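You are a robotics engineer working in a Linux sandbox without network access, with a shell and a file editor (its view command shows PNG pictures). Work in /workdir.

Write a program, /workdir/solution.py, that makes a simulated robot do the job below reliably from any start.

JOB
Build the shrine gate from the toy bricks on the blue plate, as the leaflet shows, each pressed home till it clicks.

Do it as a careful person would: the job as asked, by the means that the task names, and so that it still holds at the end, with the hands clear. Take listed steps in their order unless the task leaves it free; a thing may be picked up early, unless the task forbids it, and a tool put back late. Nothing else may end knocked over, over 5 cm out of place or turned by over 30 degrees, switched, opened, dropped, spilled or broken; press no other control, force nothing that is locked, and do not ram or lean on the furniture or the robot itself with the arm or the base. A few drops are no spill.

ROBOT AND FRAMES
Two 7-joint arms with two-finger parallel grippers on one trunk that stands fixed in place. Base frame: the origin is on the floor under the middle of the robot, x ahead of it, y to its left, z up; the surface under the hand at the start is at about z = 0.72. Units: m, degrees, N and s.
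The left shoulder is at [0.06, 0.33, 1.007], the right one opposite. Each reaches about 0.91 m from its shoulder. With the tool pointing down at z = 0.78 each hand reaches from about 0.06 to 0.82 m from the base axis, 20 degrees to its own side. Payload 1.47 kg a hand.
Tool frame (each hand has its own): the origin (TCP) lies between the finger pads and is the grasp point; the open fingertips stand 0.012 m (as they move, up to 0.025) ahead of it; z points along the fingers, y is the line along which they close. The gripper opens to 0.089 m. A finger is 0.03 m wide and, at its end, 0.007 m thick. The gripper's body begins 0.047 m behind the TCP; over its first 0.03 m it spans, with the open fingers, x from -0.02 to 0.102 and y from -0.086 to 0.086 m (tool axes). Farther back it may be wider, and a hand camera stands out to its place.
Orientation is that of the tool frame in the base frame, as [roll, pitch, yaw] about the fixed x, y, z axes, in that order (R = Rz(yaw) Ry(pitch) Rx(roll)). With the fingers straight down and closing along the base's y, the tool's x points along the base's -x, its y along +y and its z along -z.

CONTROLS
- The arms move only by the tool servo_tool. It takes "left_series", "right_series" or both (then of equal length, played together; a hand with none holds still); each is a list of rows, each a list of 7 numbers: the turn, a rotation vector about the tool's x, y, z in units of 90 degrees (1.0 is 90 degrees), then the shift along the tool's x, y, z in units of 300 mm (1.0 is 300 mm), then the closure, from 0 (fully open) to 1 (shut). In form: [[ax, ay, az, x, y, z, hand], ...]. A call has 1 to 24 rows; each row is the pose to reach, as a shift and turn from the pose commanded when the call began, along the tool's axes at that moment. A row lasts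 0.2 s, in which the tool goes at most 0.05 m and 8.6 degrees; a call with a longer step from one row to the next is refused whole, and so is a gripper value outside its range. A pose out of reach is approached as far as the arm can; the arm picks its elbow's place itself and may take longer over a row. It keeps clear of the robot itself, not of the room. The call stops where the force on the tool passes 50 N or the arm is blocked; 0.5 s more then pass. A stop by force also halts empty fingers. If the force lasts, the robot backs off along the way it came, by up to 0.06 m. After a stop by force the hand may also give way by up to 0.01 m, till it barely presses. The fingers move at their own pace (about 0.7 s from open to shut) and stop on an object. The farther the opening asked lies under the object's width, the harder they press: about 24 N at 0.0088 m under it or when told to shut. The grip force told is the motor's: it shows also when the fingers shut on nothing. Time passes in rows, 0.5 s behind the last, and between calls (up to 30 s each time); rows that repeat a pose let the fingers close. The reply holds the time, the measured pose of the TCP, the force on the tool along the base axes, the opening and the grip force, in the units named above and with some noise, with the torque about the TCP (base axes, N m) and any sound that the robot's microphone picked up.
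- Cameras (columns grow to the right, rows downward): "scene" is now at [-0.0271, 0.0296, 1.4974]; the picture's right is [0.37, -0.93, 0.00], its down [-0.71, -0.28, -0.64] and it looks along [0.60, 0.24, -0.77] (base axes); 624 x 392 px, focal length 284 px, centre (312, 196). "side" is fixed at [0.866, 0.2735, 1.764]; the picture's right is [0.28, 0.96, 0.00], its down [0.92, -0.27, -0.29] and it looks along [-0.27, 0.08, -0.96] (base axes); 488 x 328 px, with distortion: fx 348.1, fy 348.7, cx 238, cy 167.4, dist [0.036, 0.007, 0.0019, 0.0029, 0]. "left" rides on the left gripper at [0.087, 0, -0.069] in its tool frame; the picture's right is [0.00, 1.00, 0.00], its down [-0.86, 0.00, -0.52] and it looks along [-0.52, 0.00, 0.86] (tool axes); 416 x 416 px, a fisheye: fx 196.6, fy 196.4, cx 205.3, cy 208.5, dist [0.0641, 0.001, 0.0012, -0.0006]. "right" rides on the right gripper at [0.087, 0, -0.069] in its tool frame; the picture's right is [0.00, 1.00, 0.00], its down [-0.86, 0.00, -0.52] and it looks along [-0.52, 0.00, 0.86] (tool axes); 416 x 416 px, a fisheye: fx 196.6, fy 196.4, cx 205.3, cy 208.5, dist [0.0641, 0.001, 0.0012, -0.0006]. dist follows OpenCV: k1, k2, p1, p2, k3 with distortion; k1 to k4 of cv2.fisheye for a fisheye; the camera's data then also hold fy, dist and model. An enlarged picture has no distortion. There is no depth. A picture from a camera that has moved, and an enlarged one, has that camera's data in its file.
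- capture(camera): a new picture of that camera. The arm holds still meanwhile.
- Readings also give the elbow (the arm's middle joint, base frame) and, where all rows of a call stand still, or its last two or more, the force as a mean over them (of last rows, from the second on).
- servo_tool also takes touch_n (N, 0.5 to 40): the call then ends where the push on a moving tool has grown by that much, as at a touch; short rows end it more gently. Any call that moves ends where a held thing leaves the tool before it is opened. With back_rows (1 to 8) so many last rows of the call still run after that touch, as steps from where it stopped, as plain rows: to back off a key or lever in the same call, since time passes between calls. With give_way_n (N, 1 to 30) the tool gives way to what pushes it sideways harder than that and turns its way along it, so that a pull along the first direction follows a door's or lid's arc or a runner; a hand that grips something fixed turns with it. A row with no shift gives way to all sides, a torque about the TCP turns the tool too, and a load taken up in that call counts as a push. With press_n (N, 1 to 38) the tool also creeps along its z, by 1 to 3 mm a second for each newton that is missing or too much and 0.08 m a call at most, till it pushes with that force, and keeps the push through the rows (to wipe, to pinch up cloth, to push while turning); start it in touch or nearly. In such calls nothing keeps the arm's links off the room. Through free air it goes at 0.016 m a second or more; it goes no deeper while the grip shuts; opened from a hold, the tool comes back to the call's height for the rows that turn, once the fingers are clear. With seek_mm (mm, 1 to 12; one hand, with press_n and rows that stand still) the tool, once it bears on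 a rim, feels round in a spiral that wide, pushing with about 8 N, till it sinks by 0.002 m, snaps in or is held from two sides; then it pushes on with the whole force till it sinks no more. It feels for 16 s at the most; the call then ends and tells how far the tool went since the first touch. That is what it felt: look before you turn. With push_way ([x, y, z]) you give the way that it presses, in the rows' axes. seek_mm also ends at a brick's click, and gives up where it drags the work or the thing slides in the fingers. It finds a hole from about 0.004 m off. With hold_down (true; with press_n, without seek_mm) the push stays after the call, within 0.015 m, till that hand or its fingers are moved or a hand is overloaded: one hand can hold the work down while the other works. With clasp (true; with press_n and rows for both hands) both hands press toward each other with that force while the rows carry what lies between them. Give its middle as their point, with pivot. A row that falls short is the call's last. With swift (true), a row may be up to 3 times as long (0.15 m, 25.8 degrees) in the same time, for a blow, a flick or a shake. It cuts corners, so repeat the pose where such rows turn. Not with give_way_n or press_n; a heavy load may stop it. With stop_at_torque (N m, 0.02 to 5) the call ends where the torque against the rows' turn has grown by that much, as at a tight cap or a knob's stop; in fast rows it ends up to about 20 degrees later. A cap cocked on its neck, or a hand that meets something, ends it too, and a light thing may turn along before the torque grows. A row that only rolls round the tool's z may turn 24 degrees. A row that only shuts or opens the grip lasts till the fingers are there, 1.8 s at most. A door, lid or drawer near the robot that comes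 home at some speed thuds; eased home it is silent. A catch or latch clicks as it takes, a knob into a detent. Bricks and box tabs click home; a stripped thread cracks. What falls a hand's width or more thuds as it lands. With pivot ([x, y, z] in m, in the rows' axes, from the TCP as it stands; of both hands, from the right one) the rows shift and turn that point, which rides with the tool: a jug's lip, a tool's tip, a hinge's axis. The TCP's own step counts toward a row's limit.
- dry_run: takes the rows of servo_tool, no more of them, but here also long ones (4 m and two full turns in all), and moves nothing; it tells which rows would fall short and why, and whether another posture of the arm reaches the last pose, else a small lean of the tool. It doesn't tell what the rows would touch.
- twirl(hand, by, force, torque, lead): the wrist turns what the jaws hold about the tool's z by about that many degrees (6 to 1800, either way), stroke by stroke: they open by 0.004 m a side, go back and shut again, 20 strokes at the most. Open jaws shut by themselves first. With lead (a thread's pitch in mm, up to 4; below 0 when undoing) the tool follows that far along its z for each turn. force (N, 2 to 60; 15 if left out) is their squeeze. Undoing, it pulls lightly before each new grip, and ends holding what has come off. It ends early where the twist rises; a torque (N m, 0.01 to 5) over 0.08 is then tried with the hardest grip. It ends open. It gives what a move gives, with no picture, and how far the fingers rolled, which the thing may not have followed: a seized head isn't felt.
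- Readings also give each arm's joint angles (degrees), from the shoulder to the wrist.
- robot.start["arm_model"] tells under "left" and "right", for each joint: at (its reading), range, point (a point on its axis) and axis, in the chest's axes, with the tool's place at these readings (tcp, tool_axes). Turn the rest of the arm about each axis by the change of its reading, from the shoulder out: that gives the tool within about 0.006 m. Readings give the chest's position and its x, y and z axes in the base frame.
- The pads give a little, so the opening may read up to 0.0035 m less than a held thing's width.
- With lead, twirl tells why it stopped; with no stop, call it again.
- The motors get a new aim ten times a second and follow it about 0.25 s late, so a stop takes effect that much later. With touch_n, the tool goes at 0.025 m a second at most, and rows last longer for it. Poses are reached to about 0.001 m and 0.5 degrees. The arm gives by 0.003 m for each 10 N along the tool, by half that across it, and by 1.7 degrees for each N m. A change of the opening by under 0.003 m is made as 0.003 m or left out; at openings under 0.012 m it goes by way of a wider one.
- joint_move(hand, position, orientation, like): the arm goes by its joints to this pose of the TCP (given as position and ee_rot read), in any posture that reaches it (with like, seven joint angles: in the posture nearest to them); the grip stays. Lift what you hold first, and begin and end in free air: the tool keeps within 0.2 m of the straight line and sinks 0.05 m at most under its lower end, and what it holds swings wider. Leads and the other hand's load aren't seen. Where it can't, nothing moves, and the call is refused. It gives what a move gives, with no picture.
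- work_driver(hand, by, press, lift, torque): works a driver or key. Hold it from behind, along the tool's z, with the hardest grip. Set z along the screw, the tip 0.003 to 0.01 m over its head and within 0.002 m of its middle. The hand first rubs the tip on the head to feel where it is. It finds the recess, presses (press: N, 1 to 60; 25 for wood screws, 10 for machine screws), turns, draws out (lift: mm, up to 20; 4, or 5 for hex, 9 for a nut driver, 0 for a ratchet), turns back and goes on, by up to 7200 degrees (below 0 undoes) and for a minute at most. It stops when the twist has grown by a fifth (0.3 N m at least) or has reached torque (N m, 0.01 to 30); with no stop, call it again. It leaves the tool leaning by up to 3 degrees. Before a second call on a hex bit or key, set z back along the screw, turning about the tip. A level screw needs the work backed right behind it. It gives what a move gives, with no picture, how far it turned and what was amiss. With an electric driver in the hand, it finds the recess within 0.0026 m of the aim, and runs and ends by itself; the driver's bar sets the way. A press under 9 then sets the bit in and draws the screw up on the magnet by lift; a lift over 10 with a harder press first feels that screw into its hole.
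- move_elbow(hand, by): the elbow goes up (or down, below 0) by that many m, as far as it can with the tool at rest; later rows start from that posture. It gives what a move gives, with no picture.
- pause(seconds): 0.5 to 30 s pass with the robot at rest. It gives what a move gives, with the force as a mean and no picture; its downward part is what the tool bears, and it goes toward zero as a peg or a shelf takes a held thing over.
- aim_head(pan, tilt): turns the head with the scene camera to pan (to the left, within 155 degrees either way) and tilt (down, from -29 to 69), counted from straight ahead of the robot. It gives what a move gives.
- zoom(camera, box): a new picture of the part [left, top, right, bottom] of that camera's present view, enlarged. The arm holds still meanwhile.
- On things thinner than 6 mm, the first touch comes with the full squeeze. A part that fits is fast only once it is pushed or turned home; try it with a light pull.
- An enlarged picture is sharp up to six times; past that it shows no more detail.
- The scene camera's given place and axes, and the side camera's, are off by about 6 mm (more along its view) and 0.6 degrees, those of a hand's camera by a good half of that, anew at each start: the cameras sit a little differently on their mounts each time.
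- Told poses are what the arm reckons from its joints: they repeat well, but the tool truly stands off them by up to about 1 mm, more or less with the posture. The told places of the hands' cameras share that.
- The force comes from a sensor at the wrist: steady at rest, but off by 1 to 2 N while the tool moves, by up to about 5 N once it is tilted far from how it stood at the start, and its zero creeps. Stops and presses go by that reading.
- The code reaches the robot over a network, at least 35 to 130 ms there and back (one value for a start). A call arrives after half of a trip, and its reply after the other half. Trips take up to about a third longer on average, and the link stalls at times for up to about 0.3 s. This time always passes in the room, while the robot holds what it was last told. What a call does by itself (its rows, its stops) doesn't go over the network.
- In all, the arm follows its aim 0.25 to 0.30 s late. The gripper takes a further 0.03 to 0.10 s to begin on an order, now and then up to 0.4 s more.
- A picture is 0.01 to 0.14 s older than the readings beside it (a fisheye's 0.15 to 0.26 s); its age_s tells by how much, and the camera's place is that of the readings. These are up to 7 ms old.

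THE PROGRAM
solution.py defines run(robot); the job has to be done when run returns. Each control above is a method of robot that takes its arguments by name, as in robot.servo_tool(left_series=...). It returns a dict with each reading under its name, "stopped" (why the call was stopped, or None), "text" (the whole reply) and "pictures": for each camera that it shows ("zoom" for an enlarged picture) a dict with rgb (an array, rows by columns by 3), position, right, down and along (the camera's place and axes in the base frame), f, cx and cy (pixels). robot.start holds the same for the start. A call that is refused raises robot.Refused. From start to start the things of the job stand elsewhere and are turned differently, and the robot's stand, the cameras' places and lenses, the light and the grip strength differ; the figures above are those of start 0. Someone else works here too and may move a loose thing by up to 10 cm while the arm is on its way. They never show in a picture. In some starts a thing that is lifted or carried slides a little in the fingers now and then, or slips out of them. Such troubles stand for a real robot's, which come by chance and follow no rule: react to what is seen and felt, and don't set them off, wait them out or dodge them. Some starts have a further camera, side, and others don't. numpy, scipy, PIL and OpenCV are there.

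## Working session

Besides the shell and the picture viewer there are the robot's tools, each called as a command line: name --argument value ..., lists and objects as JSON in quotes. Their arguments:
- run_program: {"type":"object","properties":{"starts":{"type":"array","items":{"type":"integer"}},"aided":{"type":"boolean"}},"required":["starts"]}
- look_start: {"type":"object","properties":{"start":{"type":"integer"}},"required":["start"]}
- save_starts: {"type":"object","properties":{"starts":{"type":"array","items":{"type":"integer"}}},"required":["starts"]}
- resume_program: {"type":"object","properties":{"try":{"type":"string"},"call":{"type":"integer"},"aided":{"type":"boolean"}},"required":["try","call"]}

Start 0 reads:
time: 0.0
left_position: [0.3759, 0.4815, 1.0635]
left_ee_rot: [180.0, 0.0, -179.9]
left_force: [0.0, 0.0, 0.0]
left_moment: [0.0, 0.0, 0.0]
left_gripper_width: 0.0889
left_grip_force: 0.0
left_joint angles: [-43.8, -26.0, 14.4, 125.1, 6.4, 80.2, 148.1]
left_elbow: [0.009, 0.263, 1.2932]
right_position: [0.4539, 0.09, 0.9682]
right_ee_rot: [-180.0, 0.0, 180.0]
right_force: [0.0, 0.0, 0.0]
right_moment: [0.0, 0.0, 0.0]
right_gripper_width: 0.0889
right_grip_force: 0.0
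right_joint angles: [43.9, 20.6, 3.5, 90.1, -1.3, 69.4, -132.4]
right_elbow: [0.167, -0.2221, 1.263]
chest position: [0.0001, 0.0001, 1.0069]
chest axes: [[1.0, 0.0004, 0.0], [-0.0004, 1.0, 0.0], [0.0, 0.0, 1.0]]
head pan, tilt: [21.5, 50.2]
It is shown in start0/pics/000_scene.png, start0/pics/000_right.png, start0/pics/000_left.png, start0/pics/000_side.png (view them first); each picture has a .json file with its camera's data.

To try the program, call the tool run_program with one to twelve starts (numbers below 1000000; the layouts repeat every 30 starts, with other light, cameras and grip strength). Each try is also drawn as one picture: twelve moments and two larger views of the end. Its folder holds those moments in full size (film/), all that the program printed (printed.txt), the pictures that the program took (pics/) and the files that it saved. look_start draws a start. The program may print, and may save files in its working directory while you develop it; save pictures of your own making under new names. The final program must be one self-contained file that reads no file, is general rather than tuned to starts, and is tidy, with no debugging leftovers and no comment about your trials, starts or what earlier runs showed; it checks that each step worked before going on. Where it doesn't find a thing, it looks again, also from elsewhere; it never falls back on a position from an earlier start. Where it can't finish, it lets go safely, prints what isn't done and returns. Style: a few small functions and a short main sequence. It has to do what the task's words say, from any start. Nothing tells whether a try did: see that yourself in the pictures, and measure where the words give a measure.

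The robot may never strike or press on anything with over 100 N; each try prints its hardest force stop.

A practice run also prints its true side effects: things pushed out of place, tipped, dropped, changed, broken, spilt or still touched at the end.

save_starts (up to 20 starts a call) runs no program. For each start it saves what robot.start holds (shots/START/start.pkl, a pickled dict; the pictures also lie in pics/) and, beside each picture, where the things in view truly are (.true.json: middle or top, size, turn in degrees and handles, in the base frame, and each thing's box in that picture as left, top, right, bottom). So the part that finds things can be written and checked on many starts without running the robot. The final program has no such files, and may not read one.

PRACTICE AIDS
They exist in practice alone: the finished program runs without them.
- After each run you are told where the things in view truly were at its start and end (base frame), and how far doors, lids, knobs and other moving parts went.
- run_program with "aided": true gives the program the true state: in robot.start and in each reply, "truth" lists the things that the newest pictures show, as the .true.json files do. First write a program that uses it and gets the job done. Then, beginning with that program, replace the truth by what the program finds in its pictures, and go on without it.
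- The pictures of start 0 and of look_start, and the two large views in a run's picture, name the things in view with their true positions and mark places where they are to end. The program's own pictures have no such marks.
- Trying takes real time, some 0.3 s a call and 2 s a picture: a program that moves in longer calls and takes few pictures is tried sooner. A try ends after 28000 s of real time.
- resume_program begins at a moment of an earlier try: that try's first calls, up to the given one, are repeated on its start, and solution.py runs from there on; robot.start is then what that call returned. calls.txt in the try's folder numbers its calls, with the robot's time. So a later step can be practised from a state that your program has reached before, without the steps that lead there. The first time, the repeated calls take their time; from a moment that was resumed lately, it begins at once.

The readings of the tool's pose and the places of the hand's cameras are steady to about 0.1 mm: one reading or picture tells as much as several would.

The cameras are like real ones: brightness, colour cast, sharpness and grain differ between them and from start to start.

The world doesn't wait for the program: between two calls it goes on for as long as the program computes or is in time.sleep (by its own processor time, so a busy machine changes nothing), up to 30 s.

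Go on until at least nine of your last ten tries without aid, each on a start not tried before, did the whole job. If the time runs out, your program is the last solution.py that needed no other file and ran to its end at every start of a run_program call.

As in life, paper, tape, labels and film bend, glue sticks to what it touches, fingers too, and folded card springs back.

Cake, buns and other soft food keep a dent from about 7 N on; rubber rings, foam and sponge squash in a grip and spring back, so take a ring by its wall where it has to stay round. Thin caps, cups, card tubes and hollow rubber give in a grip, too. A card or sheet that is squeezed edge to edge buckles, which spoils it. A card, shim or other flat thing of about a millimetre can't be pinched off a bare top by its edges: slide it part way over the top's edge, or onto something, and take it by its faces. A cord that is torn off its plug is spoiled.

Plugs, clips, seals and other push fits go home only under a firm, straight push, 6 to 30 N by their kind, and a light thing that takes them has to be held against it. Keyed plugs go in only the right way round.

```bash
cd /workdir; ls -laR . | head -60; cat start0/pics/*.json; nproc; python3 -V; python3 -c "import cv2, scipy, numpy; print(cv2.__version__, scipy.__version__, numpy.__version__)"
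```

```text
.:
total 16
drwxr-xr-x  4 agent agent 4096 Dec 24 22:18 .
drwxr-xr-x 22 root  root  4096 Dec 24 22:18 ..
drwxr-xr-x  2 agent agent 4096 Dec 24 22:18 pics
drwxr-xr-x  3 agent agent 4096 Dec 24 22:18 start0

./pics:
total 8
drwxr-xr-x 2 agent agent 4096 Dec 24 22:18 .
drwxr-xr-x 4 agent agent 4096 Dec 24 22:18 ..

./start0:
total 12
drwxr-xr-x 3 agent agent 4096 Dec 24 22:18 .
drwxr-xr-x 4 agent agent 4096 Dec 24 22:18 ..
drwxr-xr-x 2 agent agent 4096 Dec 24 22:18 pics

./start0/pics:
total 1228
drwxr-xr-x 2 agent agent   4096 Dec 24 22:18 .
drwxr-xr-x 3 agent agent   4096 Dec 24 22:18 ..
-rw-r--r-- 1 agent agent    271 Jan  1  1970 000_left.json
-rw-r--r-- 1 agent agent 275018 Jan  1  1970 000_left.png
-rw-r--r-- 1 agent agent    270 Jan  1  1970 000_right.json
-rw-r--r-- 1 agent agent 258951 Jan  1  1970 000_right.png
-rw-r--r-- 1 agent agent    198 Jan  1  1970 000_scene.json
-rw-r--r-- 1 agent agent 412814 Jan  1  1970 000_scene.png
-rw-r--r-- 1 agent agent    267 Jan  1  1970 000_side.json
-rw-r--r-- 1 agent agent 275351 Jan  1  1970 000_side.png
{"position": [0.2895, 0.4815, 1.1331], "right": [-0.0013, 1.0, -0.001], "down": [0.8558, 0.0016, 0.5173], "along": [0.5173, -0.0002, -0.8558], "f": 196.6, "cx": 205.3, "cy": 208.5, "fy": 196.4, "dist": [0.0641, 0.001, 0.0012, -0.0006], "model": "fisheye", "age_s": 0.204}{"position": [0.3675, 0.0895, 1.0368], "right": [-0.0008, 1.0, -0.0004], "down": [0.8564, 0.001, 0.5162], "along": [0.5162, 0.0001, -0.8564], "f": 196.6, "cx": 205.3, "cy": 208.5, "fy": 196.4, "dist": [0.0641, 0.001, 0.0012, -0.0006], "model": "fisheye", "age_s": 0.189}{"position": [-0.0271, 0.0296, 1.4974], "right": [0.3673, -0.9301, 0.0], "down": [-0.7142, -0.282, -0.6406], "along": [0.5958, 0.2353, -0.7679], "f": 284.1, "cx": 312.0, "cy": 196.0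, "age_s": 0.029}{"position": [0.866, 0.2735, 1.764], "right": [0.2828, 0.9592, 0.0], "down": [0.919, -0.271, -0.2862], "along": [-0.2745, 0.081, -0.9582], "f": 348.1, "cx": 238.0, "cy": 167.4, "fy": 348.7, "dist": [0.036, 0.007, 0.0019, 0.0029, 0], "model": "radial", "age_s": 0.036}2
Python 3.13.15
4.12.0 1.16.1 2.3.5
```

View /workdir/start0/pics/000_scene.png

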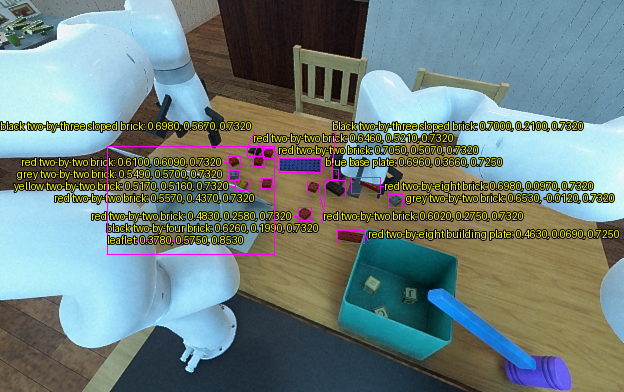

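View /workdir/start0/pics/000_right.png

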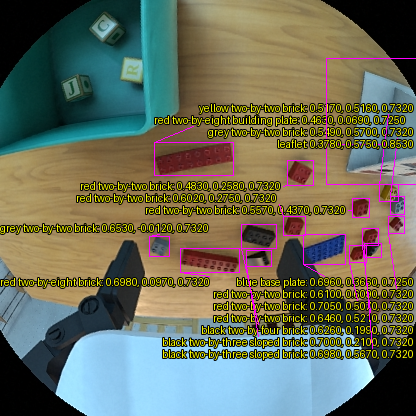

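View /workdir/start0/pics/000_left.png

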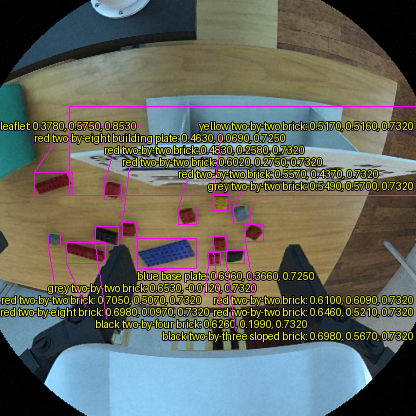

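View /workdir/start0/pics/000_side.png

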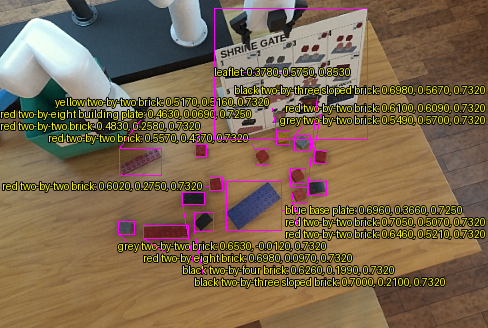

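save_starts --starts '[0,1,2,3,4,5,6,7,8,9,10,11,12,13,14,15,16,17,18,19]'

```text
shots/0: start.pkl, pics/000_scene.true.json, pics/000_right.true.json, pics/000_left.true.json, pics/000_side.true.json
shots/1: start.pkl, pics/000_scene.true.json, pics/000_right.true.json, pics/000_left.true.json, pics/000_side.true.json
shots/2: start.pkl, pics/000_scene.true.json, pics/000_right.true.json, pics/000_left.true.json, pics/000_side.true.json
shots/3: start.pkl, pics/000_scene.true.json, pics/000_right.true.json, pics/000_left.true.json, pics/000_side.true.json
shots/4: start.pkl, pics/000_scene.true.json, pics/000_right.true.json, pics/000_left.true.json, pics/000_side.true.json
shots/5: start.pkl, pics/000_scene.true.json, pics/000_right.true.json, pics/000_left.true.json, pics/000_side.true.json
shots/6: start.pkl, pics/000_scene.true.json, pics/000_right.true.json, pics/000_left.true.json, pics/000_side.true.json
shots/7: start.pkl, pics/000_scene.true.json, pics/000_right.true.json, pics/000_left.true.json, pics/000_side.true.json
shots/8: start.pkl, pics/000_scene.true.json, pics/000_right.true.json, pics/000_left.true.json, pics/000_side.true.json
shots/9: start.pkl, pics/000_scene.true.json, pics/000_right.true.json, pics/000_left.true.json, pics/000_side.true.json
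shots/10: start.pkl, pics/000_scene.true.json, pics/000_right.true.json, pics/000_left.true.json, pics/000_side.true.json
shots/11: start.pkl, pics/000_scene.true.json, pics/000_right.true.json, pics/000_left.true.json, pics/000_side.true.json
shots/12: start.pkl, pics/000_scene.true.json, pics/000_right.true.json, pics/000_left.true.json, pics/000_side.true.json
shots/13: start.pkl, pics/000_scene.true.json, pics/000_right.true.json, pics/000_left.true.json, pics/000_side.true.json
shots/14: start.pkl, pics/000_scene.true.json, pics/000_right.true.json, pics/000_left.true.json, pics/000_side.true.json
shots/15: start.pkl, pics/000_scene.true.json, pics/000_right.true.json, pics/000_left.true.json, pics/000_side.true.json
shots/16: start.pkl, pics/000_scene.true.json, pics/000_right.true.json, pics/000_left.true.json, pics/000_side.true.json
shots/17: start.pkl, pics/000_scene.true.json, pics/000_right.true.json, pics/000_left.true.json, pics/000_side.true.json
shots/18: start.pkl, pics/000_scene.true.json, pics/000_right.true.json, pics/000_left.true.json, pics/000_side.true.json
shots/19: start.pkl, pics/000_scene.true.json, pics/000_right.true.json, pics/000_left.true.json, pics/000_side.true.json
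```

```bash
cd /workdir; ls shots/0 shots/0/pics; cat shots/0/pics/000_side.true.json; python3 -c "
import pickle
s=pickle.load(open('shots/0/start.pkl','rb'))
for k,v in s.items():
    if k=='pictures':
        for c,p in v.items(): print(c,{a:(b if a!='rgb' else b.shape) for a,b in p.items()})
    else: print(k,v)
"
```

```text
shots/0:
pics
start.pkl

shots/0/pics:
000_left.json
000_left.png
000_left.true.json
000_right.json
000_right.png
000_right.true.json
000_scene.json
000_scene.png
000_scene.true.json
000_side.json
000_side.png
000_side.true.json
{"time_s": 0.0, "things": [{"name": "blue base plate", "centre": [0.696, 0.366, 0.725], "size": [0.16, 0.064, 0.011], "yaw": 110.0, "tilt": 0, "foot_top_z": [0.72, 0.731], "box": [226, 181, 281, 230]}, {"name": "grey two-by-two brick", "centre": [0.549, 0.57, 0.732], "size": [0.032, 0.032, 0.023], "yaw": -62.0, "tilt": 0, "foot_top_z": [0.72, 0.743], "box": [294, 135, 310, 150]}, {"name": "grey two-by-two brick", "centre": [0.653, -0.012, 0.732], "size": [0.032, 0.032, 0.023], "yaw": -119.0, "tilt": 0, "foot_top_z": [0.72, 0.743], "box": [118, 221, 134, 234]}, {"name": "red two-by-two brick", "centre": [0.557, 0.437, 0.732], "size": [0.032, 0.032, 0.023], "yaw": -73.0, "tilt": 0, "foot_top_z": [0.72, 0.743], "box": [255, 149, 269, 164]}, {"name": "red two-by-two brick", "centre": [0.61, 0.609, 0.732], "size": [0.032, 0.032, 0.023], "yaw": -119.0, "tilt": 0, "foot_top_z": [0.72, 0.743], "box": [314, 150, 327, 163]}, {"name": "red two-by-two brick", "centre": [0.602, 0.275, 0.732], "size": [0.032, 0.032, 0.023], "yaw": -95.0, "tilt": 0, "foot_top_z": [0.72, 0.743], "box": [209, 177, 222, 190]}, {"name": "red two-by-two brick", "centre": [0.483, 0.258, 0.732], "size": [0.032, 0.032, 0.023], "yaw": -110.0, "tilt": 0, "foot_top_z":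 [0.72, 0.743], "box": [195, 144, 206, 156]}, {"name": "red two-by-eight building plate", "centre": [0.463, 0.069, 0.725], "size": [0.128, 0.032, 0.011], "yaw": -79.0, "tilt": 0, "foot_top_z": [0.72, 0.731], "box": [119, 148, 161, 175]}, {"name": "yellow two-by-two brick", "centre": [0.517, 0.516, 0.732], "size": [0.032, 0.032, 0.023], "yaw": -93.0, "tilt": 0, "foot_top_z": [0.72, 0.743], "box": [276, 131, 289, 144]}, {"name": "red two-by-two brick", "centre": [0.705, 0.507, 0.732], "size": [0.032, 0.032, 0.023], "yaw": -84.0, "tilt": 0, "foot_top_z": [0.72, 0.743], "box": [291, 187, 307, 202]}, {"name": "red two-by-two brick", "centre": [0.646, 0.521, 0.732], "size": [0.032, 0.032, 0.023], "yaw": 101.0, "tilt": 0, "foot_top_z": [0.72, 0.743], "box": [290, 168, 305, 183]}, {"name": "red two-by-eight brick", "centre": [0.698, 0.097, 0.732], "size": [0.128, 0.032, 0.023], "yaw": 76.0, "tilt": 0, "foot_top_z": [0.72, 0.743], "box": [143, 225, 188, 238]}, {"name": "black two-by-four brick", "centre": [0.626, 0.199, 0.732], "size": [0.064, 0.032, 0.023], "yaw": -108.0, "tilt": 0, "foot_top_z": [0.72, 0.743], "box": [182, 192, 204, 204]}, {"name": "black two-by-three sloped brick", "centre": [0.7, 0.21, 0.732], "size": [0.048, 0.032, 0.023], "yaw": -64.0, "tilt": 0, "foot_top_z": [0.72, 0.743], "box": [194, 212, 213, 231]}, {"name": "black two-by-three sloped brick", "centre": [0.698, 0.567, 0.732], "size": [0.048, 0.032, 0.023], "yaw": 86.0, "tilt": 0, "foot_top_z": [0.72, 0.743], "box": [308, 181, 326, 195]}, {"name": "leaflet", "centre": [0.378, 0.575, 0.853], "size": [0.42, 0.193, 0.265], "yaw": 91.0, "tilt": 0, "foot_top_z": [0.72, 0.985], "box": [214, 8, 367, 139]}]}stopped None
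text time: 0.0
left_position: [0.3759, 0.4815, 1.0635]
left_ee_rot: [180.0, 0.0, -179.9]
left_force: [0.0, 0.0, 0.0]
left_moment: [0.0, 0.0, 0.0]
left_gripper_width: 0.0889
left_grip_force: 0.0
left_joint angles: [-43.8, -26.0, 14.4, 125.1, 6.4, 80.2, 148.1]
left_elbow: [0.009, 0.263, 1.2932]
right_position: [0.4539, 0.09, 0.9682]
right_ee_rot: [-180.0, 0.0, 180.0]
right_force: [0.0, 0.0, 0.0]
right_moment: [0.0, 0.0, 0.0]
right_gripper_width: 0.0889
right_grip_force: 0.0
right_joint angles: [43.9, 20.6, 3.5, 90.1, -1.3, 69.4, -132.4]
right_elbow: [0.167, -0.2221, 1.263]
chest position: [0.0001, 0.0001, 1.0069]
chest axes: [[1.0, 0.0004, 0.0], [-0.0004, 1.0, 0.0], [0.0, 0.0, 1.0]]
head pan, tilt: [21.5, 50.2]
time 0.0
left_position [0.3759, 0.4815, 1.0635]
left_ee_rot [180.0, 0.0, -179.9]
left_force [0.0, 0.0, 0.0]
left_moment [0.0, 0.0, 0.0]
left_gripper_width 0.0889
left_grip_force 0.0
left_joint angles [-43.8, -26.0, 14.4, 125.1, 6.4, 80.2, 148.1]
left_elbow [0.009, 0.263, 1.2932]
right_position [0.4539, 0.09, 0.9682]
right_ee_rot [-180.0, 0.0, 180.0]
right_force [0.0, 0.0, 0.0]
right_moment [0.0, 0.0, 0.0]
right_gripper_width 0.0889
right_grip_force 0.0
right_joint angles [43.9, 20.6, 3.5, 90.1, -1.3, 69.4, -132.4]
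right_elbow [0.167, -0.2221, 1.263]
chest position [0.0001, 0.0001, 1.0069]
chest axes [[1.0, 0.0004, 0.0], [-0.0004, 1.0, 0.0], [0.0, 0.0, 1.0]]
head pan, tilt [21.5, 50.2]
scene {'position': array([-0.0271,  0.0296,  1.4974]), 'right': array([ 0.3673, -0.9301,  0.    ]), 'down': array([-0.7142, -0.282 , -0.6406]), 'along': array([ 0.5958,  0.2353, -0.7679]), 'f': 284.1, 'cx': 312.0, 'cy': 196.0, 'age_s': 0.029, 'rgb': (392, 624, 3)}
right {'position': array([0.3675, 0.0895, 1.0368]), 'right': array([-8.e-04,  1.e+00, -4.e-04]), 'down': array([0.8564, 0.001 , 0.5162]), 'along': array([ 5.162e-01,  1.000e-04, -8.564e-01]), 'f': 196.6, 'cx': 205.3, 'cy': 208.5, 'fy': 196.4, 'dist': array([ 0.0641,  0.001 ,  0.0012, -0.0006]), 'model': 'fisheye', 'age_s': 0.189, 'rgb': (416, 416, 3)}
left {'position': array([0.2895, 0.4815, 1.1331]), 'right': array([-0.0013,  1.    , -0.001 ]), 'down': array([0.8558, 0.0016, 0.5173]), 'along': array([ 5.173e-01, -2.000e-04, -8.558e-01]), 'f': 196.6, 'cx': 205.3, 'cy': 208.5, 'fy': 196.4, 'dist': array([ 0.0641,  0.001 ,  0.0012, -0.0006]), 'model': 'fisheye', 'age_s': 0.204, 'rgb': (416, 416, 3)}
side {'position': array([0.866 , 0.2735, 1.764 ]), 'right': array([0.2828, 0.9592, 0.    ]), 'down': array([ 0.919 , -0.271 , -0.2862]), 'along': array([-0.2745,  0.081 , -0.9582]), 'f': 348.1, 'cx': 238.0, 'cy': 167.4, 'fy': 348.7, 'dist': array([0.036 , 0.007 , 0.0019, 0.0029, 0.    ]), 'model': 'radial', 'age_s': 0.036, 'rgb': (328, 488, 3)}
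arm_model {'left': {'at': [-43.77, -26.0, 14.38, 125.14, 6.38, 80.21, 148.14], 'range': [[-175.0, 175.0], [-116.0, 118.0], [-175.0, 175.0], [-3.0, 181.0], [-175.0, 175.0], [-95.0, 178.0], [-175.0, 175.0]], 'point': [[0.06, 0.33, 0.0], [0.06, 0.33, 0.0], [-0.0328, 0.2411, 0.2633], [0.0093, 0.2633, 0.2856], [0.3115, 0.4413, 0.3033], [0.3115, 0.4413, 0.3033], [0.3761, 0.4813, 0.2063]], 'axis': [[0.0, 0.0, -1.0], [-0.6918, 0.7221, 0.0], [0.3166, 0.3033, -0.8988], [-0.509, 0.8539, 0.1089], [-0.8368, -0.5205, 0.17], [-0.5283, 0.8491, -0.0007], [-0.0004, 0.0006, 1.0]], 'slides': [False, False, False, False, False, False, False], 'tcp': [0.3761, 0.4813, 0.0565], 'tool_axes': [[-1.0, -0.0006, -0.0004], [-0.0006, 1.0, -0.0006], [0.0004, -0.0006, -1.0]]}, 'right': {'at': [43.94, 20.57, 3.48, 90.08, -1.28, 69.39, -132.35], 'range': [[-175.0, 175.0], [-116.0, 118.0], [-175.0, 175.0], [-3.0, 181.0], [-175.0, 175.0], [-95.0, 178.0], [-175.0, 175.0]], 'point': [[0.06, -0.33, 0.0], [0.06, -0.33, 0.0], [0.1341, -0.2586, 0.2743], [0.1672, -0.2222, 0.2559], [0.4028, 0.0337, 0.2079], [0.4028, 0.0337, 0.2079], [0.454, 0.0899, 0.1109]], 'axis': [[0.0, 0.0, 1.0], [-0.6939, 0.7201, 0.0], [0.253, 0.2437, 0.9363], [-0.7335, 0.6793, 0.0213], [0.6305, 0.6918, -0.352], [-0.739, 0.6737, 0.0005], [-0.0003, 0.0003, -1.0]], 'slides': [False, False, False, False, False, False, False], 'tcp': [0.454, 0.0899, -0.0389], 'tool_axes': [[-1.0, 0.0, 0.0003], [0.0, 1.0, 0.0003], [-0.0003, 0.0003, -1.0]]}}
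```

save_starts --starts '[20,21,22,23,24,25,26,27,28,29]'

```text
shots/20: start.pkl, pics/000_scene.true.json, pics/000_right.true.json, pics/000_left.true.json, pics/000_side.true.json
shots/21: start.pkl, pics/000_scene.true.json, pics/000_right.true.json, pics/000_left.true.json, pics/000_side.true.json
shots/22: start.pkl, pics/000_scene.true.json, pics/000_right.true.json, pics/000_left.true.json, pics/000_side.true.json
shots/23: start.pkl, pics/000_scene.true.json, pics/000_right.true.json, pics/000_left.true.json, pics/000_side.true.json
shots/24: start.pkl, pics/000_scene.true.json, pics/000_right.true.json, pics/000_left.true.json, pics/000_side.true.json
shots/25: start.pkl, pics/000_scene.true.json, pics/000_right.true.json, pics/000_left.true.json, pics/000_side.true.json
shots/26: start.pkl, pics/000_scene.true.json, pics/000_right.true.json, pics/000_left.true.json, pics/000_side.true.json
shots/27: start.pkl, pics/000_scene.true.json, pics/000_right.true.json, pics/000_left.true.json, pics/000_side.true.json
shots/28: start.pkl, pics/000_scene.true.json, pics/000_right.true.json, pics/000_left.true.json, pics/000_side.true.json
shots/29: start.pkl, pics/000_scene.true.json, pics/000_right.true.json, pics/000_left.true.json, pics/000_side.true.json
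```

```bash
cd /workdir; mkdir -p dev; cat > dev/summ.py <<'E'
import pickle,json,glob,collections
for i in range(30):
    s=pickle.load(open(f'shots/{i}/start.pkl','rb'))
    th={}
    for f in glob.glob(f'shots/{i}/pics/*.true.json'):
        for t in json.load(open(f))['things']:
            th[(t['name'],tuple(t['centre']))]=t
    c=collections.Counter(k[0] for k in th)
    print(i,list(s['pictures']),'L',s['left_position'],'R',s['right_position'],s['head pan, tilt'], s['chest position'])
    for k,t in th.items():
        if 'base plate' in k[0] or 'leaflet' in k[0] or ('brick' not in k[0] and 'plate' not in k[0]): print('    ',t['name'],t['centre'],t['size'],t['yaw'])
    print('    ',{k.replace('two-by-','2x').replace(' brick',''):v for k,v in sorted(c.items()) if 'leaflet' not in k and 'base' not in k})
E
python3 dev/summ.py
cat > dev/mont.py <<'E'
import sys
from PIL import Image
def mont(files,cols,out,scale=1):
    ims=[Image.open(f).convert('RGB') for f in files]
    w=max(i.width for i in ims);h=max(i.height for i in ims)
    rows=(len(ims)+cols-1)//cols
    M=Image.new('RGB',(w*cols,h*rows))
    for k,i in enumerate(ims): M.paste(i,((k%cols)*w,(k//cols)*h))
    if scale!=1: M=M.resize((int(M.width*scale),int(M.height*scale)),Image.LANCZOS)
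    M.save(out)
if __name__=='__main__':
    mont(sys.argv[4:],int(sys.argv[2]),sys.argv[1],float(sys.argv[3]))
E
python3 dev/mont.py dev/m1.png 3 1 shots/{0,1,2,3,4,5,6,7,8,9,10,11}/pics/000_scene.png
```

```text
0 ['scene', 'right', 'left', 'side'] L [0.3759, 0.4815, 1.0635] R [0.4539, 0.09, 0.9682] [21.5, 50.2] [0.0001, 0.0001, 1.0069]
     blue base plate [0.696, 0.366, 0.725] [0.16, 0.064, 0.011] 110.0
     leaflet [0.378, 0.575, 0.853] [0.42, 0.193, 0.265] 91.0
     {'black 2xfour': 1, 'black 2xthree sloped': 2, 'grey 2xtwo': 2, 'red 2xeight': 1, 'red 2xeight building plate': 1, 'red 2xtwo': 6, 'yellow 2xtwo': 1}
1 ['scene', 'right', 'left', 'side'] L [0.3636, 0.4862, 0.9593] R [0.6651, -0.3297, 0.9658] [17.4, 49.6] [0.0001, -0.0001, 1.007]
     blue base plate [0.691, 0.347, 0.725] [0.16, 0.064, 0.011] 75.0
     leaflet [0.35, 0.468, 0.853] [0.42, 0.193, 0.265] 106.0
     {'black 2xfour': 1, 'black 2xthree sloped': 2, 'grey 2xtwo': 2, 'red 2xeight': 1, 'red 2xeight building plate': 1, 'red 2xtwo': 6, 'yellow 2xtwo': 1}
2 ['scene', 'right', 'left', 'side'] L [0.2981, 0.4, 0.9858] R [0.5306, 0.0023, 1.008] [14.0, 52.8] [0.0001, 0.0, 1.0069]
     blue base plate [0.673, 0.311, 0.725] [0.16, 0.064, 0.011] 65.0
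     leaflet [0.346, 0.572, 0.853] [0.42, 0.193, 0.265] 76.0
     {'black 2xfour': 1, 'black 2xthree sloped': 2, 'grey 2xtwo': 2, 'red 2xeight': 1, 'red 2xeight building plate': 1, 'red 2xtwo': 6, 'yellow 2xtwo': 1}
3 ['scene', 'right', 'left', 'side'] L [0.4022, 0.5121, 0.9622] R [0.4594, 0.0589, 1.037] [14.6, 49.7] [0.0, -0.0, 1.0068]
     blue base plate [0.67, 0.342, 0.725] [0.16, 0.064, 0.011] 68.0
     leaflet [0.372, 0.59, 0.853] [0.42, 0.193, 0.265] 100.0
     {'black 2xfour': 1, 'black 2xthree sloped': 2, 'grey 2xtwo': 2, 'red 2xeight': 1, 'red 2xeight building plate': 1, 'red 2xtwo': 6, 'yellow 2xtwo': 1}
4 ['scene', 'right', 'left', 'side'] L [0.4144, 0.4869, 1.0545] R [0.3898, 0.0396, 1.0466] [19.5, 49.7] [-0.0, 0.0002, 1.007]
     blue base plate [0.698, 0.368, 0.725] [0.16, 0.064, 0.011] 101.0
     leaflet [0.411, 0.485, 0.853] [0.42, 0.193, 0.265] 91.0
     {'black 2xfour': 1, 'black 2xthree sloped': 2, 'grey 2xtwo': 2, 'red 2xeight': 1, 'red 2xeight building plate': 1, 'red 2xtwo': 6, 'yellow 2xtwo': 1}
5 ['scene', 'right', 'left', 'side'] L [0.2858, 0.416, 1.0162] R [0.5497, -0.3293, 0.9657] [24.4, 49.7] [-0.0, -0.0001, 1.0072]
     blue base plate [0.648, 0.341, 0.725] [0.16, 0.064, 0.011] 82.0
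     leaflet [0.303, 0.437, 0.853] [0.42, 0.193, 0.265] 94.0
     {'black 2xfour': 1, 'black 2xthree sloped': 2, 'grey 2xtwo': 2, 'red 2xeight': 1, 'red 2xeight building plate': 1, 'red 2xtwo': 6, 'yellow 2xtwo': 1}
6 ['scene', 'right', 'left', 'side'] L [0.3758, 0.4942, 1.0645] R [0.4625, 0.0151, 1.052] [14.0, 48.7] [0.0, 0.0001, 1.007]
     blue base plate [0.685, 0.372, 0.725] [0.16, 0.064, 0.011] 103.0
     leaflet [0.317, 0.588, 0.853] [0.42, 0.193, 0.265] 92.0
     {'black 2xfour': 1, 'black 2xthree sloped': 2, 'grey 2xtwo': 2, 'red 2xeight': 1, 'red 2xeight building plate': 1, 'red 2xtwo': 6, 'yellow 2xtwo': 1}
7 ['scene', 'right', 'left', 'side'] L [0.3861, 0.5286, 1.064] R [0.5496, -0.3303, 0.9663] [36.8, 48.5] [0.0001, -0.0001, 1.0068]
     blue base plate [0.63, 0.331, 0.725] [0.16, 0.064, 0.011] 98.0
     leaflet [0.381, 0.434, 0.853] [0.42, 0.193, 0.265] 91.0
     {'black 2xfour': 1, 'black 2xthree sloped': 2, 'grey 2xtwo': 2, 'red 2xeight': 1, 'red 2xeight building plate': 1, 'red 2xtwo': 6, 'yellow 2xtwo': 1}
8 ['scene', 'right', 'left', 'side'] L [0.3618, 0.4561, 1.005] R [0.5499, -0.3304, 0.966] [20.9, 48.4] [0.0, -0.0001, 1.0071]
     blue base plate [0.659, 0.292, 0.725] [0.16, 0.064, 0.011] 64.0
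     leaflet [0.353, 0.52, 0.853] [0.42, 0.193, 0.265] 102.0
     {'black 2xfour': 1, 'black 2xthree sloped': 2, 'grey 2xtwo': 2, 'red 2xeight': 1, 'red 2xeight building plate': 1, 'red 2xtwo': 6, 'yellow 2xtwo': 1}
9 ['scene', 'right', 'left', 'side'] L [0.4338, 0.4712, 0.9904] R [0.5497, -0.33, 0.966] [7.0, 37.7] [-0.0, 0.0, 1.0068]
     blue base plate [0.649, 0.311, 0.725] [0.16, 0.064, 0.011] 84.0
     leaflet [0.338, 0.466, 0.853] [0.42, 0.193, 0.265] 79.0
     {'black 2xfour': 1, 'black 2xthree sloped': 2, 'grey 2xtwo': 2, 'red 2xeight': 1, 'red 2xeight building plate': 1, 'red 2xtwo': 6, 'yellow 2xtwo': 1}
10 ['scene', 'right', 'left', 'side'] L [0.3388, 0.4383, 0.9838] R [0.4627, -0.0046, 1.0627] [28.5, 51.3] [-0.0001, -0.0001, 1.007]
     blue base plate [0.647, 0.341, 0.725] [0.16, 0.064, 0.011] 86.0
     leaflet [0.342, 0.571, 0.853] [0.42, 0.193, 0.265] 92.0
     {'black 2xfour': 1, 'black 2xthree sloped': 2, 'grey 2xtwo': 2, 'red 2xeight': 1, 'red 2xeight building plate': 1, 'red 2xtwo': 6, 'yellow 2xtwo': 1}
11 ['scene', 'right', 'left', 'side'] L [0.3861, 0.5165, 1.0639] R [0.5493, -0.3299, 0.966] [28.7, 49.7] [0.0, 0.0, 1.007]
     blue base plate [0.693, 0.343, 0.725] [0.16, 0.064, 0.011] 80.0
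     leaflet [0.364, 0.465, 0.853] [0.42, 0.193, 0.265] 101.0
     {'black 2xfour': 1, 'black 2xthree sloped': 2, 'grey 2xtwo': 2, 'red 2xeight': 1, 'red 2xeight building plate': 1, 'red 2xtwo': 6, 'yellow 2xtwo': 1}
12 ['scene', 'right', 'left', 'side'] L [0.4154, 0.5223, 1.0642] R [0.6465, -0.1802, 0.9657] [31.3, 49.2] [-0.0002, 0.0, 1.0071]
     blue base plate [0.666, 0.377, 0.725] [0.16, 0.064, 0.011] 87.0
     leaflet [0.322, 0.383, 0.853] [0.42, 0.193, 0.265] 87.0
     {'black 2xfour': 1, 'black 2xthree sloped': 2, 'grey 2xtwo': 2, 'red 2xeight': 1, 'red 2xeight building plate': 1, 'red 2xtwo': 6, 'yellow 2xtwo': 1}
13 ['scene', 'right', 'left', 'side'] L [0.3858, 0.4649, 1.0566] R [0.3879, 0.0557, 1.064] [24.7, 50.2] [-0.0001, -0.0, 1.007]
     blue base plate [0.672, 0.382, 0.725] [0.16, 0.064, 0.011] 99.0
     leaflet [0.349, 0.565, 0.853] [0.42, 0.193, 0.265] 97.0
     {'black 2xfour': 1, 'black 2xthree sloped': 2, 'grey 2xtwo': 2, 'red 2xeight': 1, 'red 2xeight building plate': 1, 'red 2xtwo': 6, 'yellow 2xtwo': 1}
14 ['scene', 'right', 'left', 'side'] L [0.3796, 0.5164, 1.0638] R [0.5496, -0.33, 0.9664] [15.2, 50.0] [-0.0001, -0.0, 1.007]
     blue base plate [0.69, 0.359, 0.725] [0.16, 0.064, 0.011] 71.0
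     leaflet [0.311, 0.514, 0.853] [0.42, 0.193, 0.265] 88.0
     {'black 2xfour': 1, 'black 2xthree sloped': 2, 'grey 2xtwo': 2, 'red 2xeight': 1, 'red 2xeight building plate': 1, 'red 2xtwo': 6, 'yellow 2xtwo': 1}
15 ['scene', 'right', 'left', 'side'] L [0.4029, 0.5025, 1.064] R [0.4573, 0.0709, 1.0272] [15.4, 50.4] [0.0001, -0.0, 1.0071]
     blue base plate [0.625, 0.356, 0.725] [0.16, 0.064, 0.011] 83.0
     leaflet [0.37, 0.546, 0.866] [0.42, 0.193, 0.265] 158.0
     toy box [0.29, -0.062, 0.809] [0.22, 0.2, 0.178] 90.0
     {'black 2xfour': 1, 'black 2xthree sloped': 2, 'grey 2xtwo': 2, 'red 2xeight': 1, 'red 2xeight building plate': 1, 'red 2xtwo': 5, 'toy box': 1, 'yellow 2xtwo': 1}
16 ['scene', 'right', 'left', 'side'] L [0.4245, 0.4641, 1.0634] R [0.6653, -0.33, 0.9667] [22.7, 49.6] [0.0001, -0.0, 1.0069]
     blue base plate [0.642, 0.39, 0.725] [0.16, 0.064, 0.011] 83.0
     leaflet [0.331, 0.495, 0.853] [0.42, 0.193, 0.265] 87.0
     {'black 2xfour': 1, 'black 2xthree sloped': 2, 'grey 2xtwo': 2, 'red 2xeight': 1, 'red 2xeight building plate': 1, 'red 2xtwo': 6, 'yellow 2xtwo': 1}
17 ['scene', 'right', 'left', 'side'] L [0.4017, 0.4232, 1.0546] R [0.4563, 0.0791, 0.9818] [21.6, 47.6] [0.0, -0.0, 1.007]
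     blue base plate [0.634, 0.365, 0.725] [0.16, 0.064, 0.011] 89.0
     toy box [0.29, -0.062, 0.809] [0.22, 0.2, 0.178] 90.0
     {'black 2xfour': 1, 'black 2xthree sloped': 2, 'grey 2xtwo': 2, 'red 2xeight': 1, 'red 2xeight building plate': 1, 'red 2xtwo': 6, 'toy box': 1, 'yellow 2xtwo': 1}
18 ['scene', 'right', 'left', 'side'] L [0.4171, 0.5146, 0.9897] R [0.5497, -0.3299, 0.9894] [24.5, 43.5] [0.0001, -0.0001, 1.007]
     blue base plate [0.634, 0.348, 0.725] [0.16, 0.064, 0.011] 88.0
     leaflet [0.334, 0.46, 0.853] [0.42, 0.193, 0.265] 84.0
     {'black 2xfour': 1, 'black 2xthree sloped': 2, 'grey 2xtwo': 2, 'red 2xeight': 1, 'red 2xeight building plate': 1, 'red 2xtwo': 6, 'yellow 2xtwo': 1}
19 ['scene', 'right', 'left', 'side'] L [0.3516, 0.499, 1.0359] R [0.4563, 0.0777, 1.0381] [23.4, 51.1] [-0.0001, 0.0002, 1.0071]
     blue base plate [0.64, 0.325, 0.725] [0.16, 0.064, 0.011] 92.0
     leaflet [0.359, 0.517, 0.853] [0.42, 0.193, 0.265] 74.0
     {'black 2xfour': 1, 'black 2xthree sloped': 2, 'grey 2xtwo': 2, 'red 2xeight': 1, 'red 2xeight building plate': 1, 'red 2xtwo': 6, 'yellow 2xtwo': 1}
20 ['scene', 'right', 'left', 'side'] L [0.3764, 0.5027, 1.0641] R [0.6649, -0.3302, 0.966] [19.6, 50.5] [0.0001, -0.0001, 1.007]
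     blue base plate [0.665, 0.349, 0.725] [0.16, 0.064, 0.011] 75.0
     leaflet [0.327, 0.519, 0.853] [0.42, 0.193, 0.265] 88.0
     {'black 2xfour': 1, 'black 2xthree sloped': 2, 'grey 2xtwo': 2, 'red 2xeight': 1, 'red 2xeight building plate': 1, 'red 2xtwo': 6, 'yellow 2xtwo': 1}
21 ['scene', 'right', 'left', 'side'] L [0.3778, 0.539, 1.0314] R [0.6463, -0.1807, 0.9663] [14.2, 49.8] [-0.0001, -0.0, 1.0069]
     blue base plate [0.696, 0.339, 0.725] [0.16, 0.064, 0.011] 77.0
     leaflet [0.308, 0.4, 0.853] [0.42, 0.193, 0.265] 88.0
     {'black 2xfour': 1, 'black 2xthree sloped': 2, 'grey 2xtwo': 2, 'red 2xeight': 1, 'red 2xeight building plate': 1, 'red 2xtwo': 6, 'yellow 2xtwo': 1}
22 ['scene', 'right', 'left', 'side'] L [0.4116, 0.4523, 1.0415] R [0.5497, -0.3303, 0.9659] [19.2, 46.2] [0.0, -0.0, 1.007]
     blue base plate [0.676, 0.339, 0.725] [0.16, 0.064, 0.011] 71.0
     leaflet [0.388, 0.395, 0.853] [0.42, 0.193, 0.265] 92.0
     {'black 2xfour': 1, 'black 2xthree sloped': 2, 'grey 2xtwo': 2, 'red 2xeight': 1, 'red 2xeight building plate': 1, 'red 2xtwo': 6, 'yellow 2xtwo': 1}
23 ['scene', 'right', 'left', 'side'] L [0.3531, 0.5034, 1.0526] R [0.4622, 0.0286, 0.9652] [17.5, 49.7] [-0.0, 0.0001, 1.007]
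     blue base plate [0.632, 0.303, 0.725] [0.16, 0.064, 0.011] 85.0
     leaflet [0.318, 0.557, 0.853] [0.42, 0.193, 0.265] 91.0
     {'black 2xfour': 1, 'black 2xthree sloped': 2, 'grey 2xtwo': 2, 'red 2xeight': 1, 'red 2xeight building plate': 1, 'red 2xtwo': 6, 'yellow 2xtwo': 1}
24 ['scene', 'right', 'left', 'side'] L [0.4158, 0.4871, 1.0154] R [0.5493, -0.3302, 0.9659] [21.0, 48.9] [-0.0001, -0.0001, 1.007]
     blue base plate [0.675, 0.333, 0.725] [0.16, 0.064, 0.011] 93.0
     leaflet [0.383, 0.37, 0.853] [0.42, 0.193, 0.265] 98.0
     {'black 2xfour': 1, 'black 2xthree sloped': 2, 'grey 2xtwo': 2, 'red 2xeight': 1, 'red 2xeight building plate': 1, 'red 2xtwo': 6, 'yellow 2xtwo': 1}
25 ['scene', 'right', 'left', 'side'] L [0.4647, 0.4413, 0.9848] R [0.5496, -0.3305, 0.9848] [31.2, 42.7] [0.0001, 0.0, 1.007]
     blue base plate [0.688, 0.313, 0.725] [0.16, 0.064, 0.011] 83.0
     leaflet [0.321, 0.504, 0.853] [0.42, 0.193, 0.265] 85.0
     {'black 2xfour': 1, 'black 2xthree sloped': 2, 'grey 2xtwo': 2, 'red 2xeight': 1, 'red 2xeight building plate': 1, 'red 2xtwo': 6, 'yellow 2xtwo': 1}
26 ['scene', 'right', 'left', 'side'] L [0.4211, 0.483, 1.0089] R [0.4579, 0.0653, 1.0379] [18.0, 48.5] [0.0002, -0.0001, 1.0068]
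     blue base plate [0.656, 0.319, 0.725] [0.16, 0.064, 0.011] 102.0
     leaflet [0.36, 0.553, 0.853] [0.42, 0.193, 0.265] 75.0
     {'black 2xfour': 1, 'black 2xthree sloped': 2, 'grey 2xtwo': 2, 'red 2xeight': 1, 'red 2xeight building plate': 1, 'red 2xtwo': 6, 'yellow 2xtwo': 1}
27 ['scene', 'right', 'left', 'side'] L [0.3402, 0.5255, 1.0115] R [0.462, 0.0262, 1.0586] [25.6, 51.0] [-0.0, -0.0001, 1.007]
     blue base plate [0.637, 0.373, 0.725] [0.16, 0.064, 0.011] 74.0
     leaflet [0.357, 0.541, 0.853] [0.42, 0.193, 0.265] 102.0
     {'black 2xfour': 1, 'black 2xthree sloped': 2, 'grey 2xtwo': 2, 'red 2xeight': 1, 'red 2xeight building plate': 1, 'red 2xtwo': 6, 'yellow 2xtwo': 1}
28 ['scene', 'right', 'left', 'side'] L [0.4261, 0.4408, 1.0637] R [0.4621, 0.0238, 1.0191] [17.9, 51.5] [-0.0002, 0.0, 1.0071]
     blue base plate [0.692, 0.324, 0.725] [0.16, 0.064, 0.011] 85.0
     toy box [0.29, -0.062, 0.809] [0.22, 0.2, 0.178] 90.0
     {'black 2xfour': 1, 'black 2xthree sloped': 2, 'grey 2xtwo': 2, 'red 2xeight': 1, 'red 2xeight building plate': 1, 'red 2xtwo': 6, 'toy box': 1, 'yellow 2xtwo': 1}
29 ['scene', 'right', 'left', 'side'] L [0.4052, 0.5254, 1.0639] R [0.6651, -0.3306, 0.9658] [26.7, 49.7] [-0.0001, -0.0, 1.0071]
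     blue base plate [0.653, 0.345, 0.725] [0.16, 0.064, 0.011] 97.0
     leaflet [0.322, 0.516, 0.853] [0.42, 0.193, 0.265] 88.0
     {'black 2xfour': 1, 'black 2xthree sloped': 2, 'grey 2xtwo': 2, 'red 2xeight': 1, 'red 2xeight building plate': 1, 'red 2xtwo': 6, 'yellow 2xtwo': 1}
```

View /workdir/dev/m1.png

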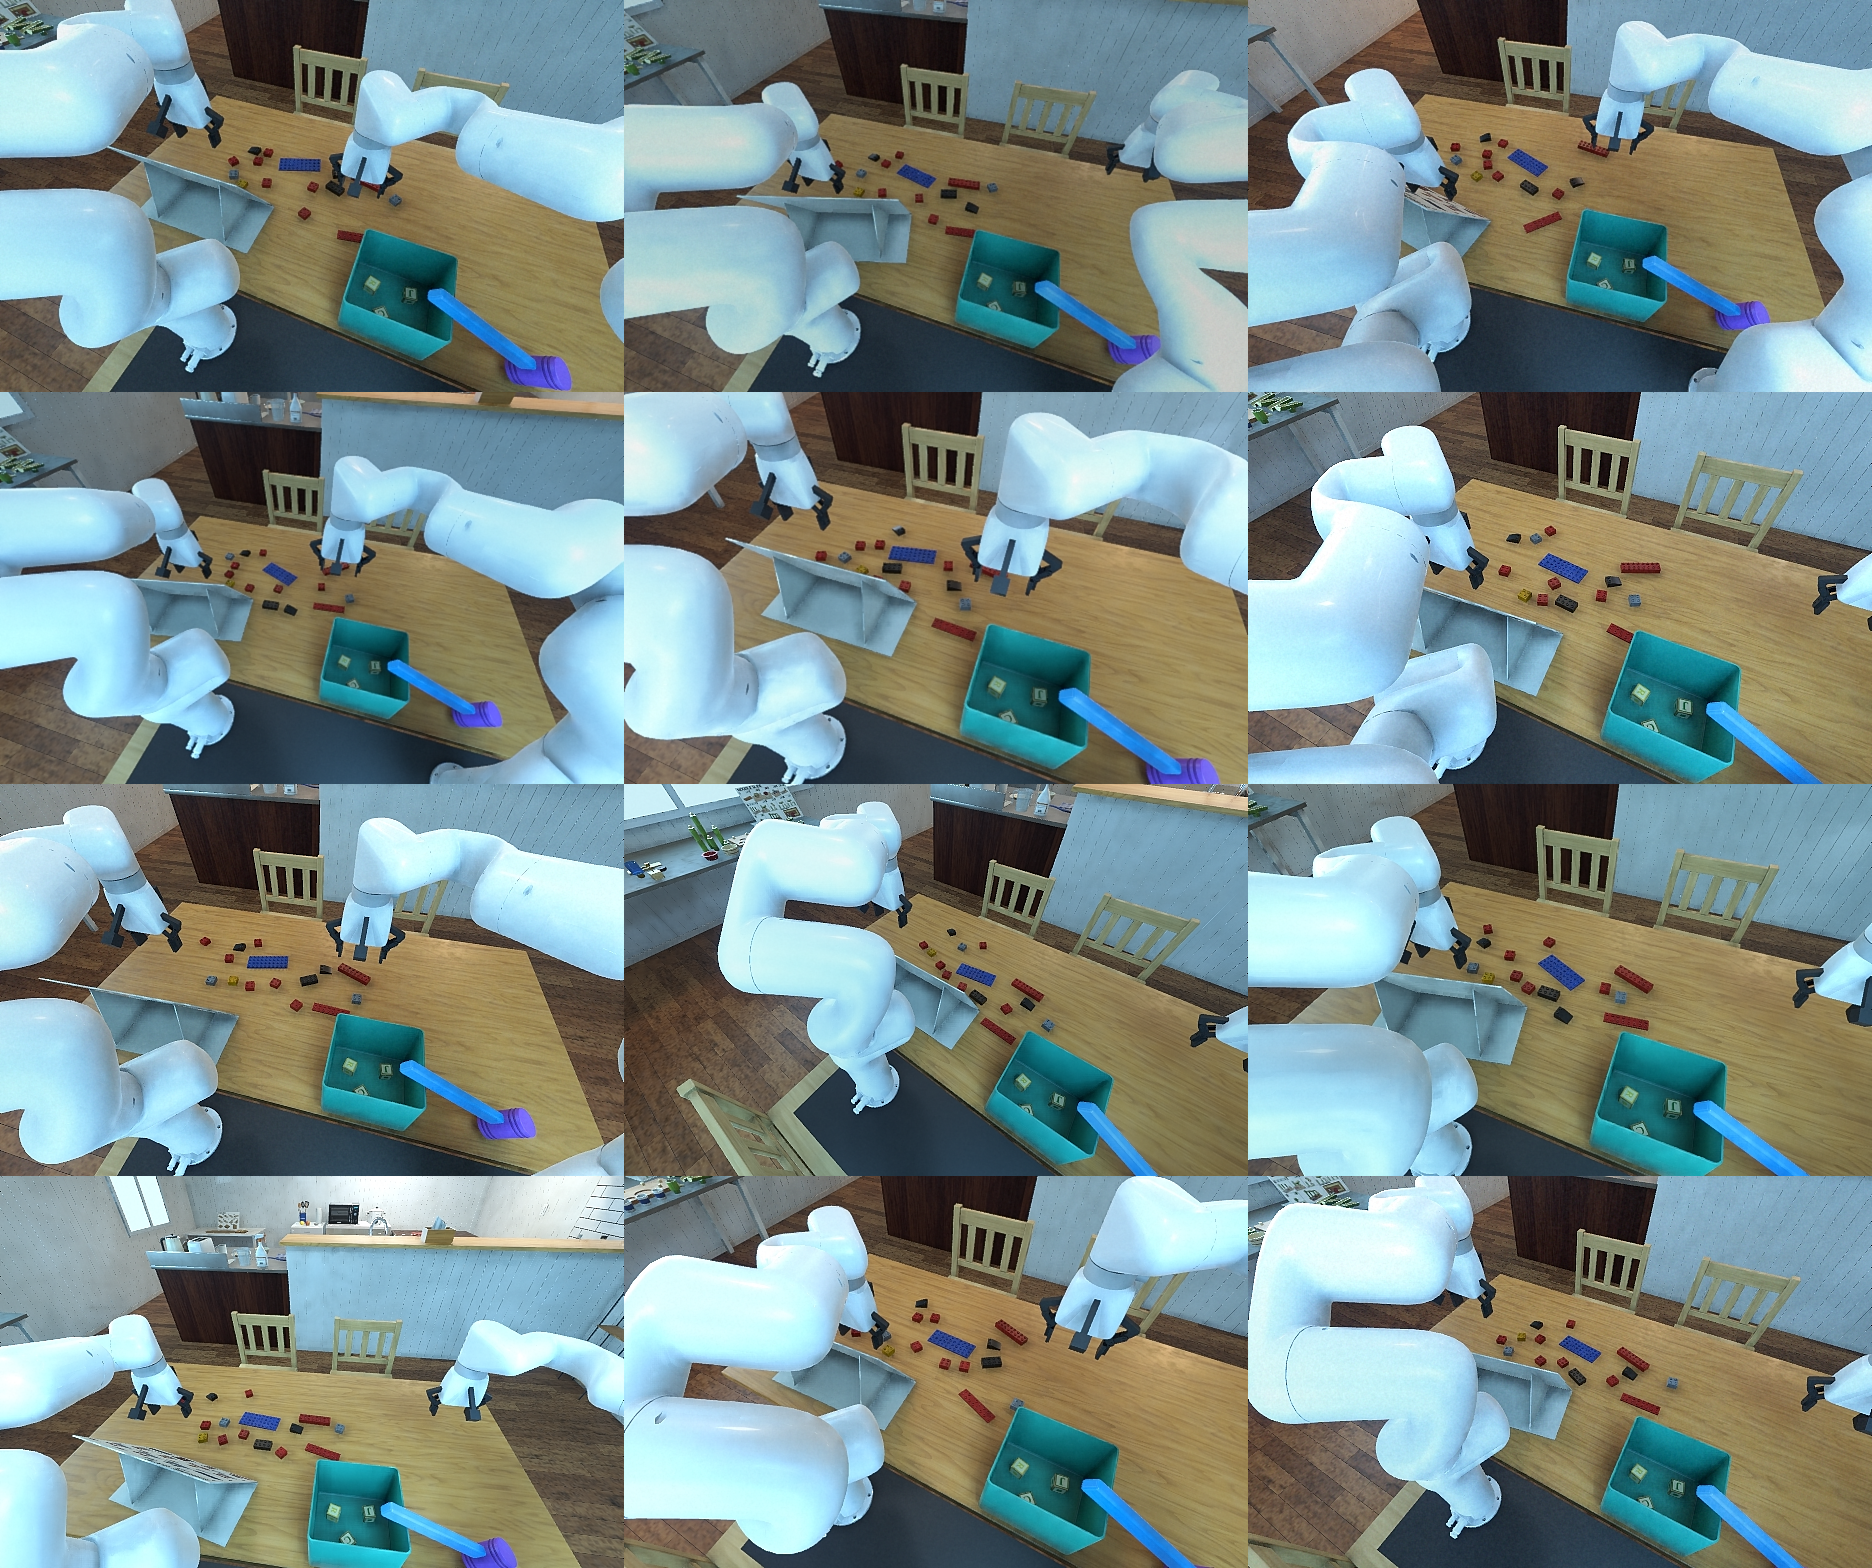

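```bash
cd /workdir; python3 dev/mont.py dev/m1.png 4 1 shots/{0,1,2,3,4,5,6,7,8,9,10,11,12,15,17,28}/pics/000_side.png
```

```text
(no output)
```

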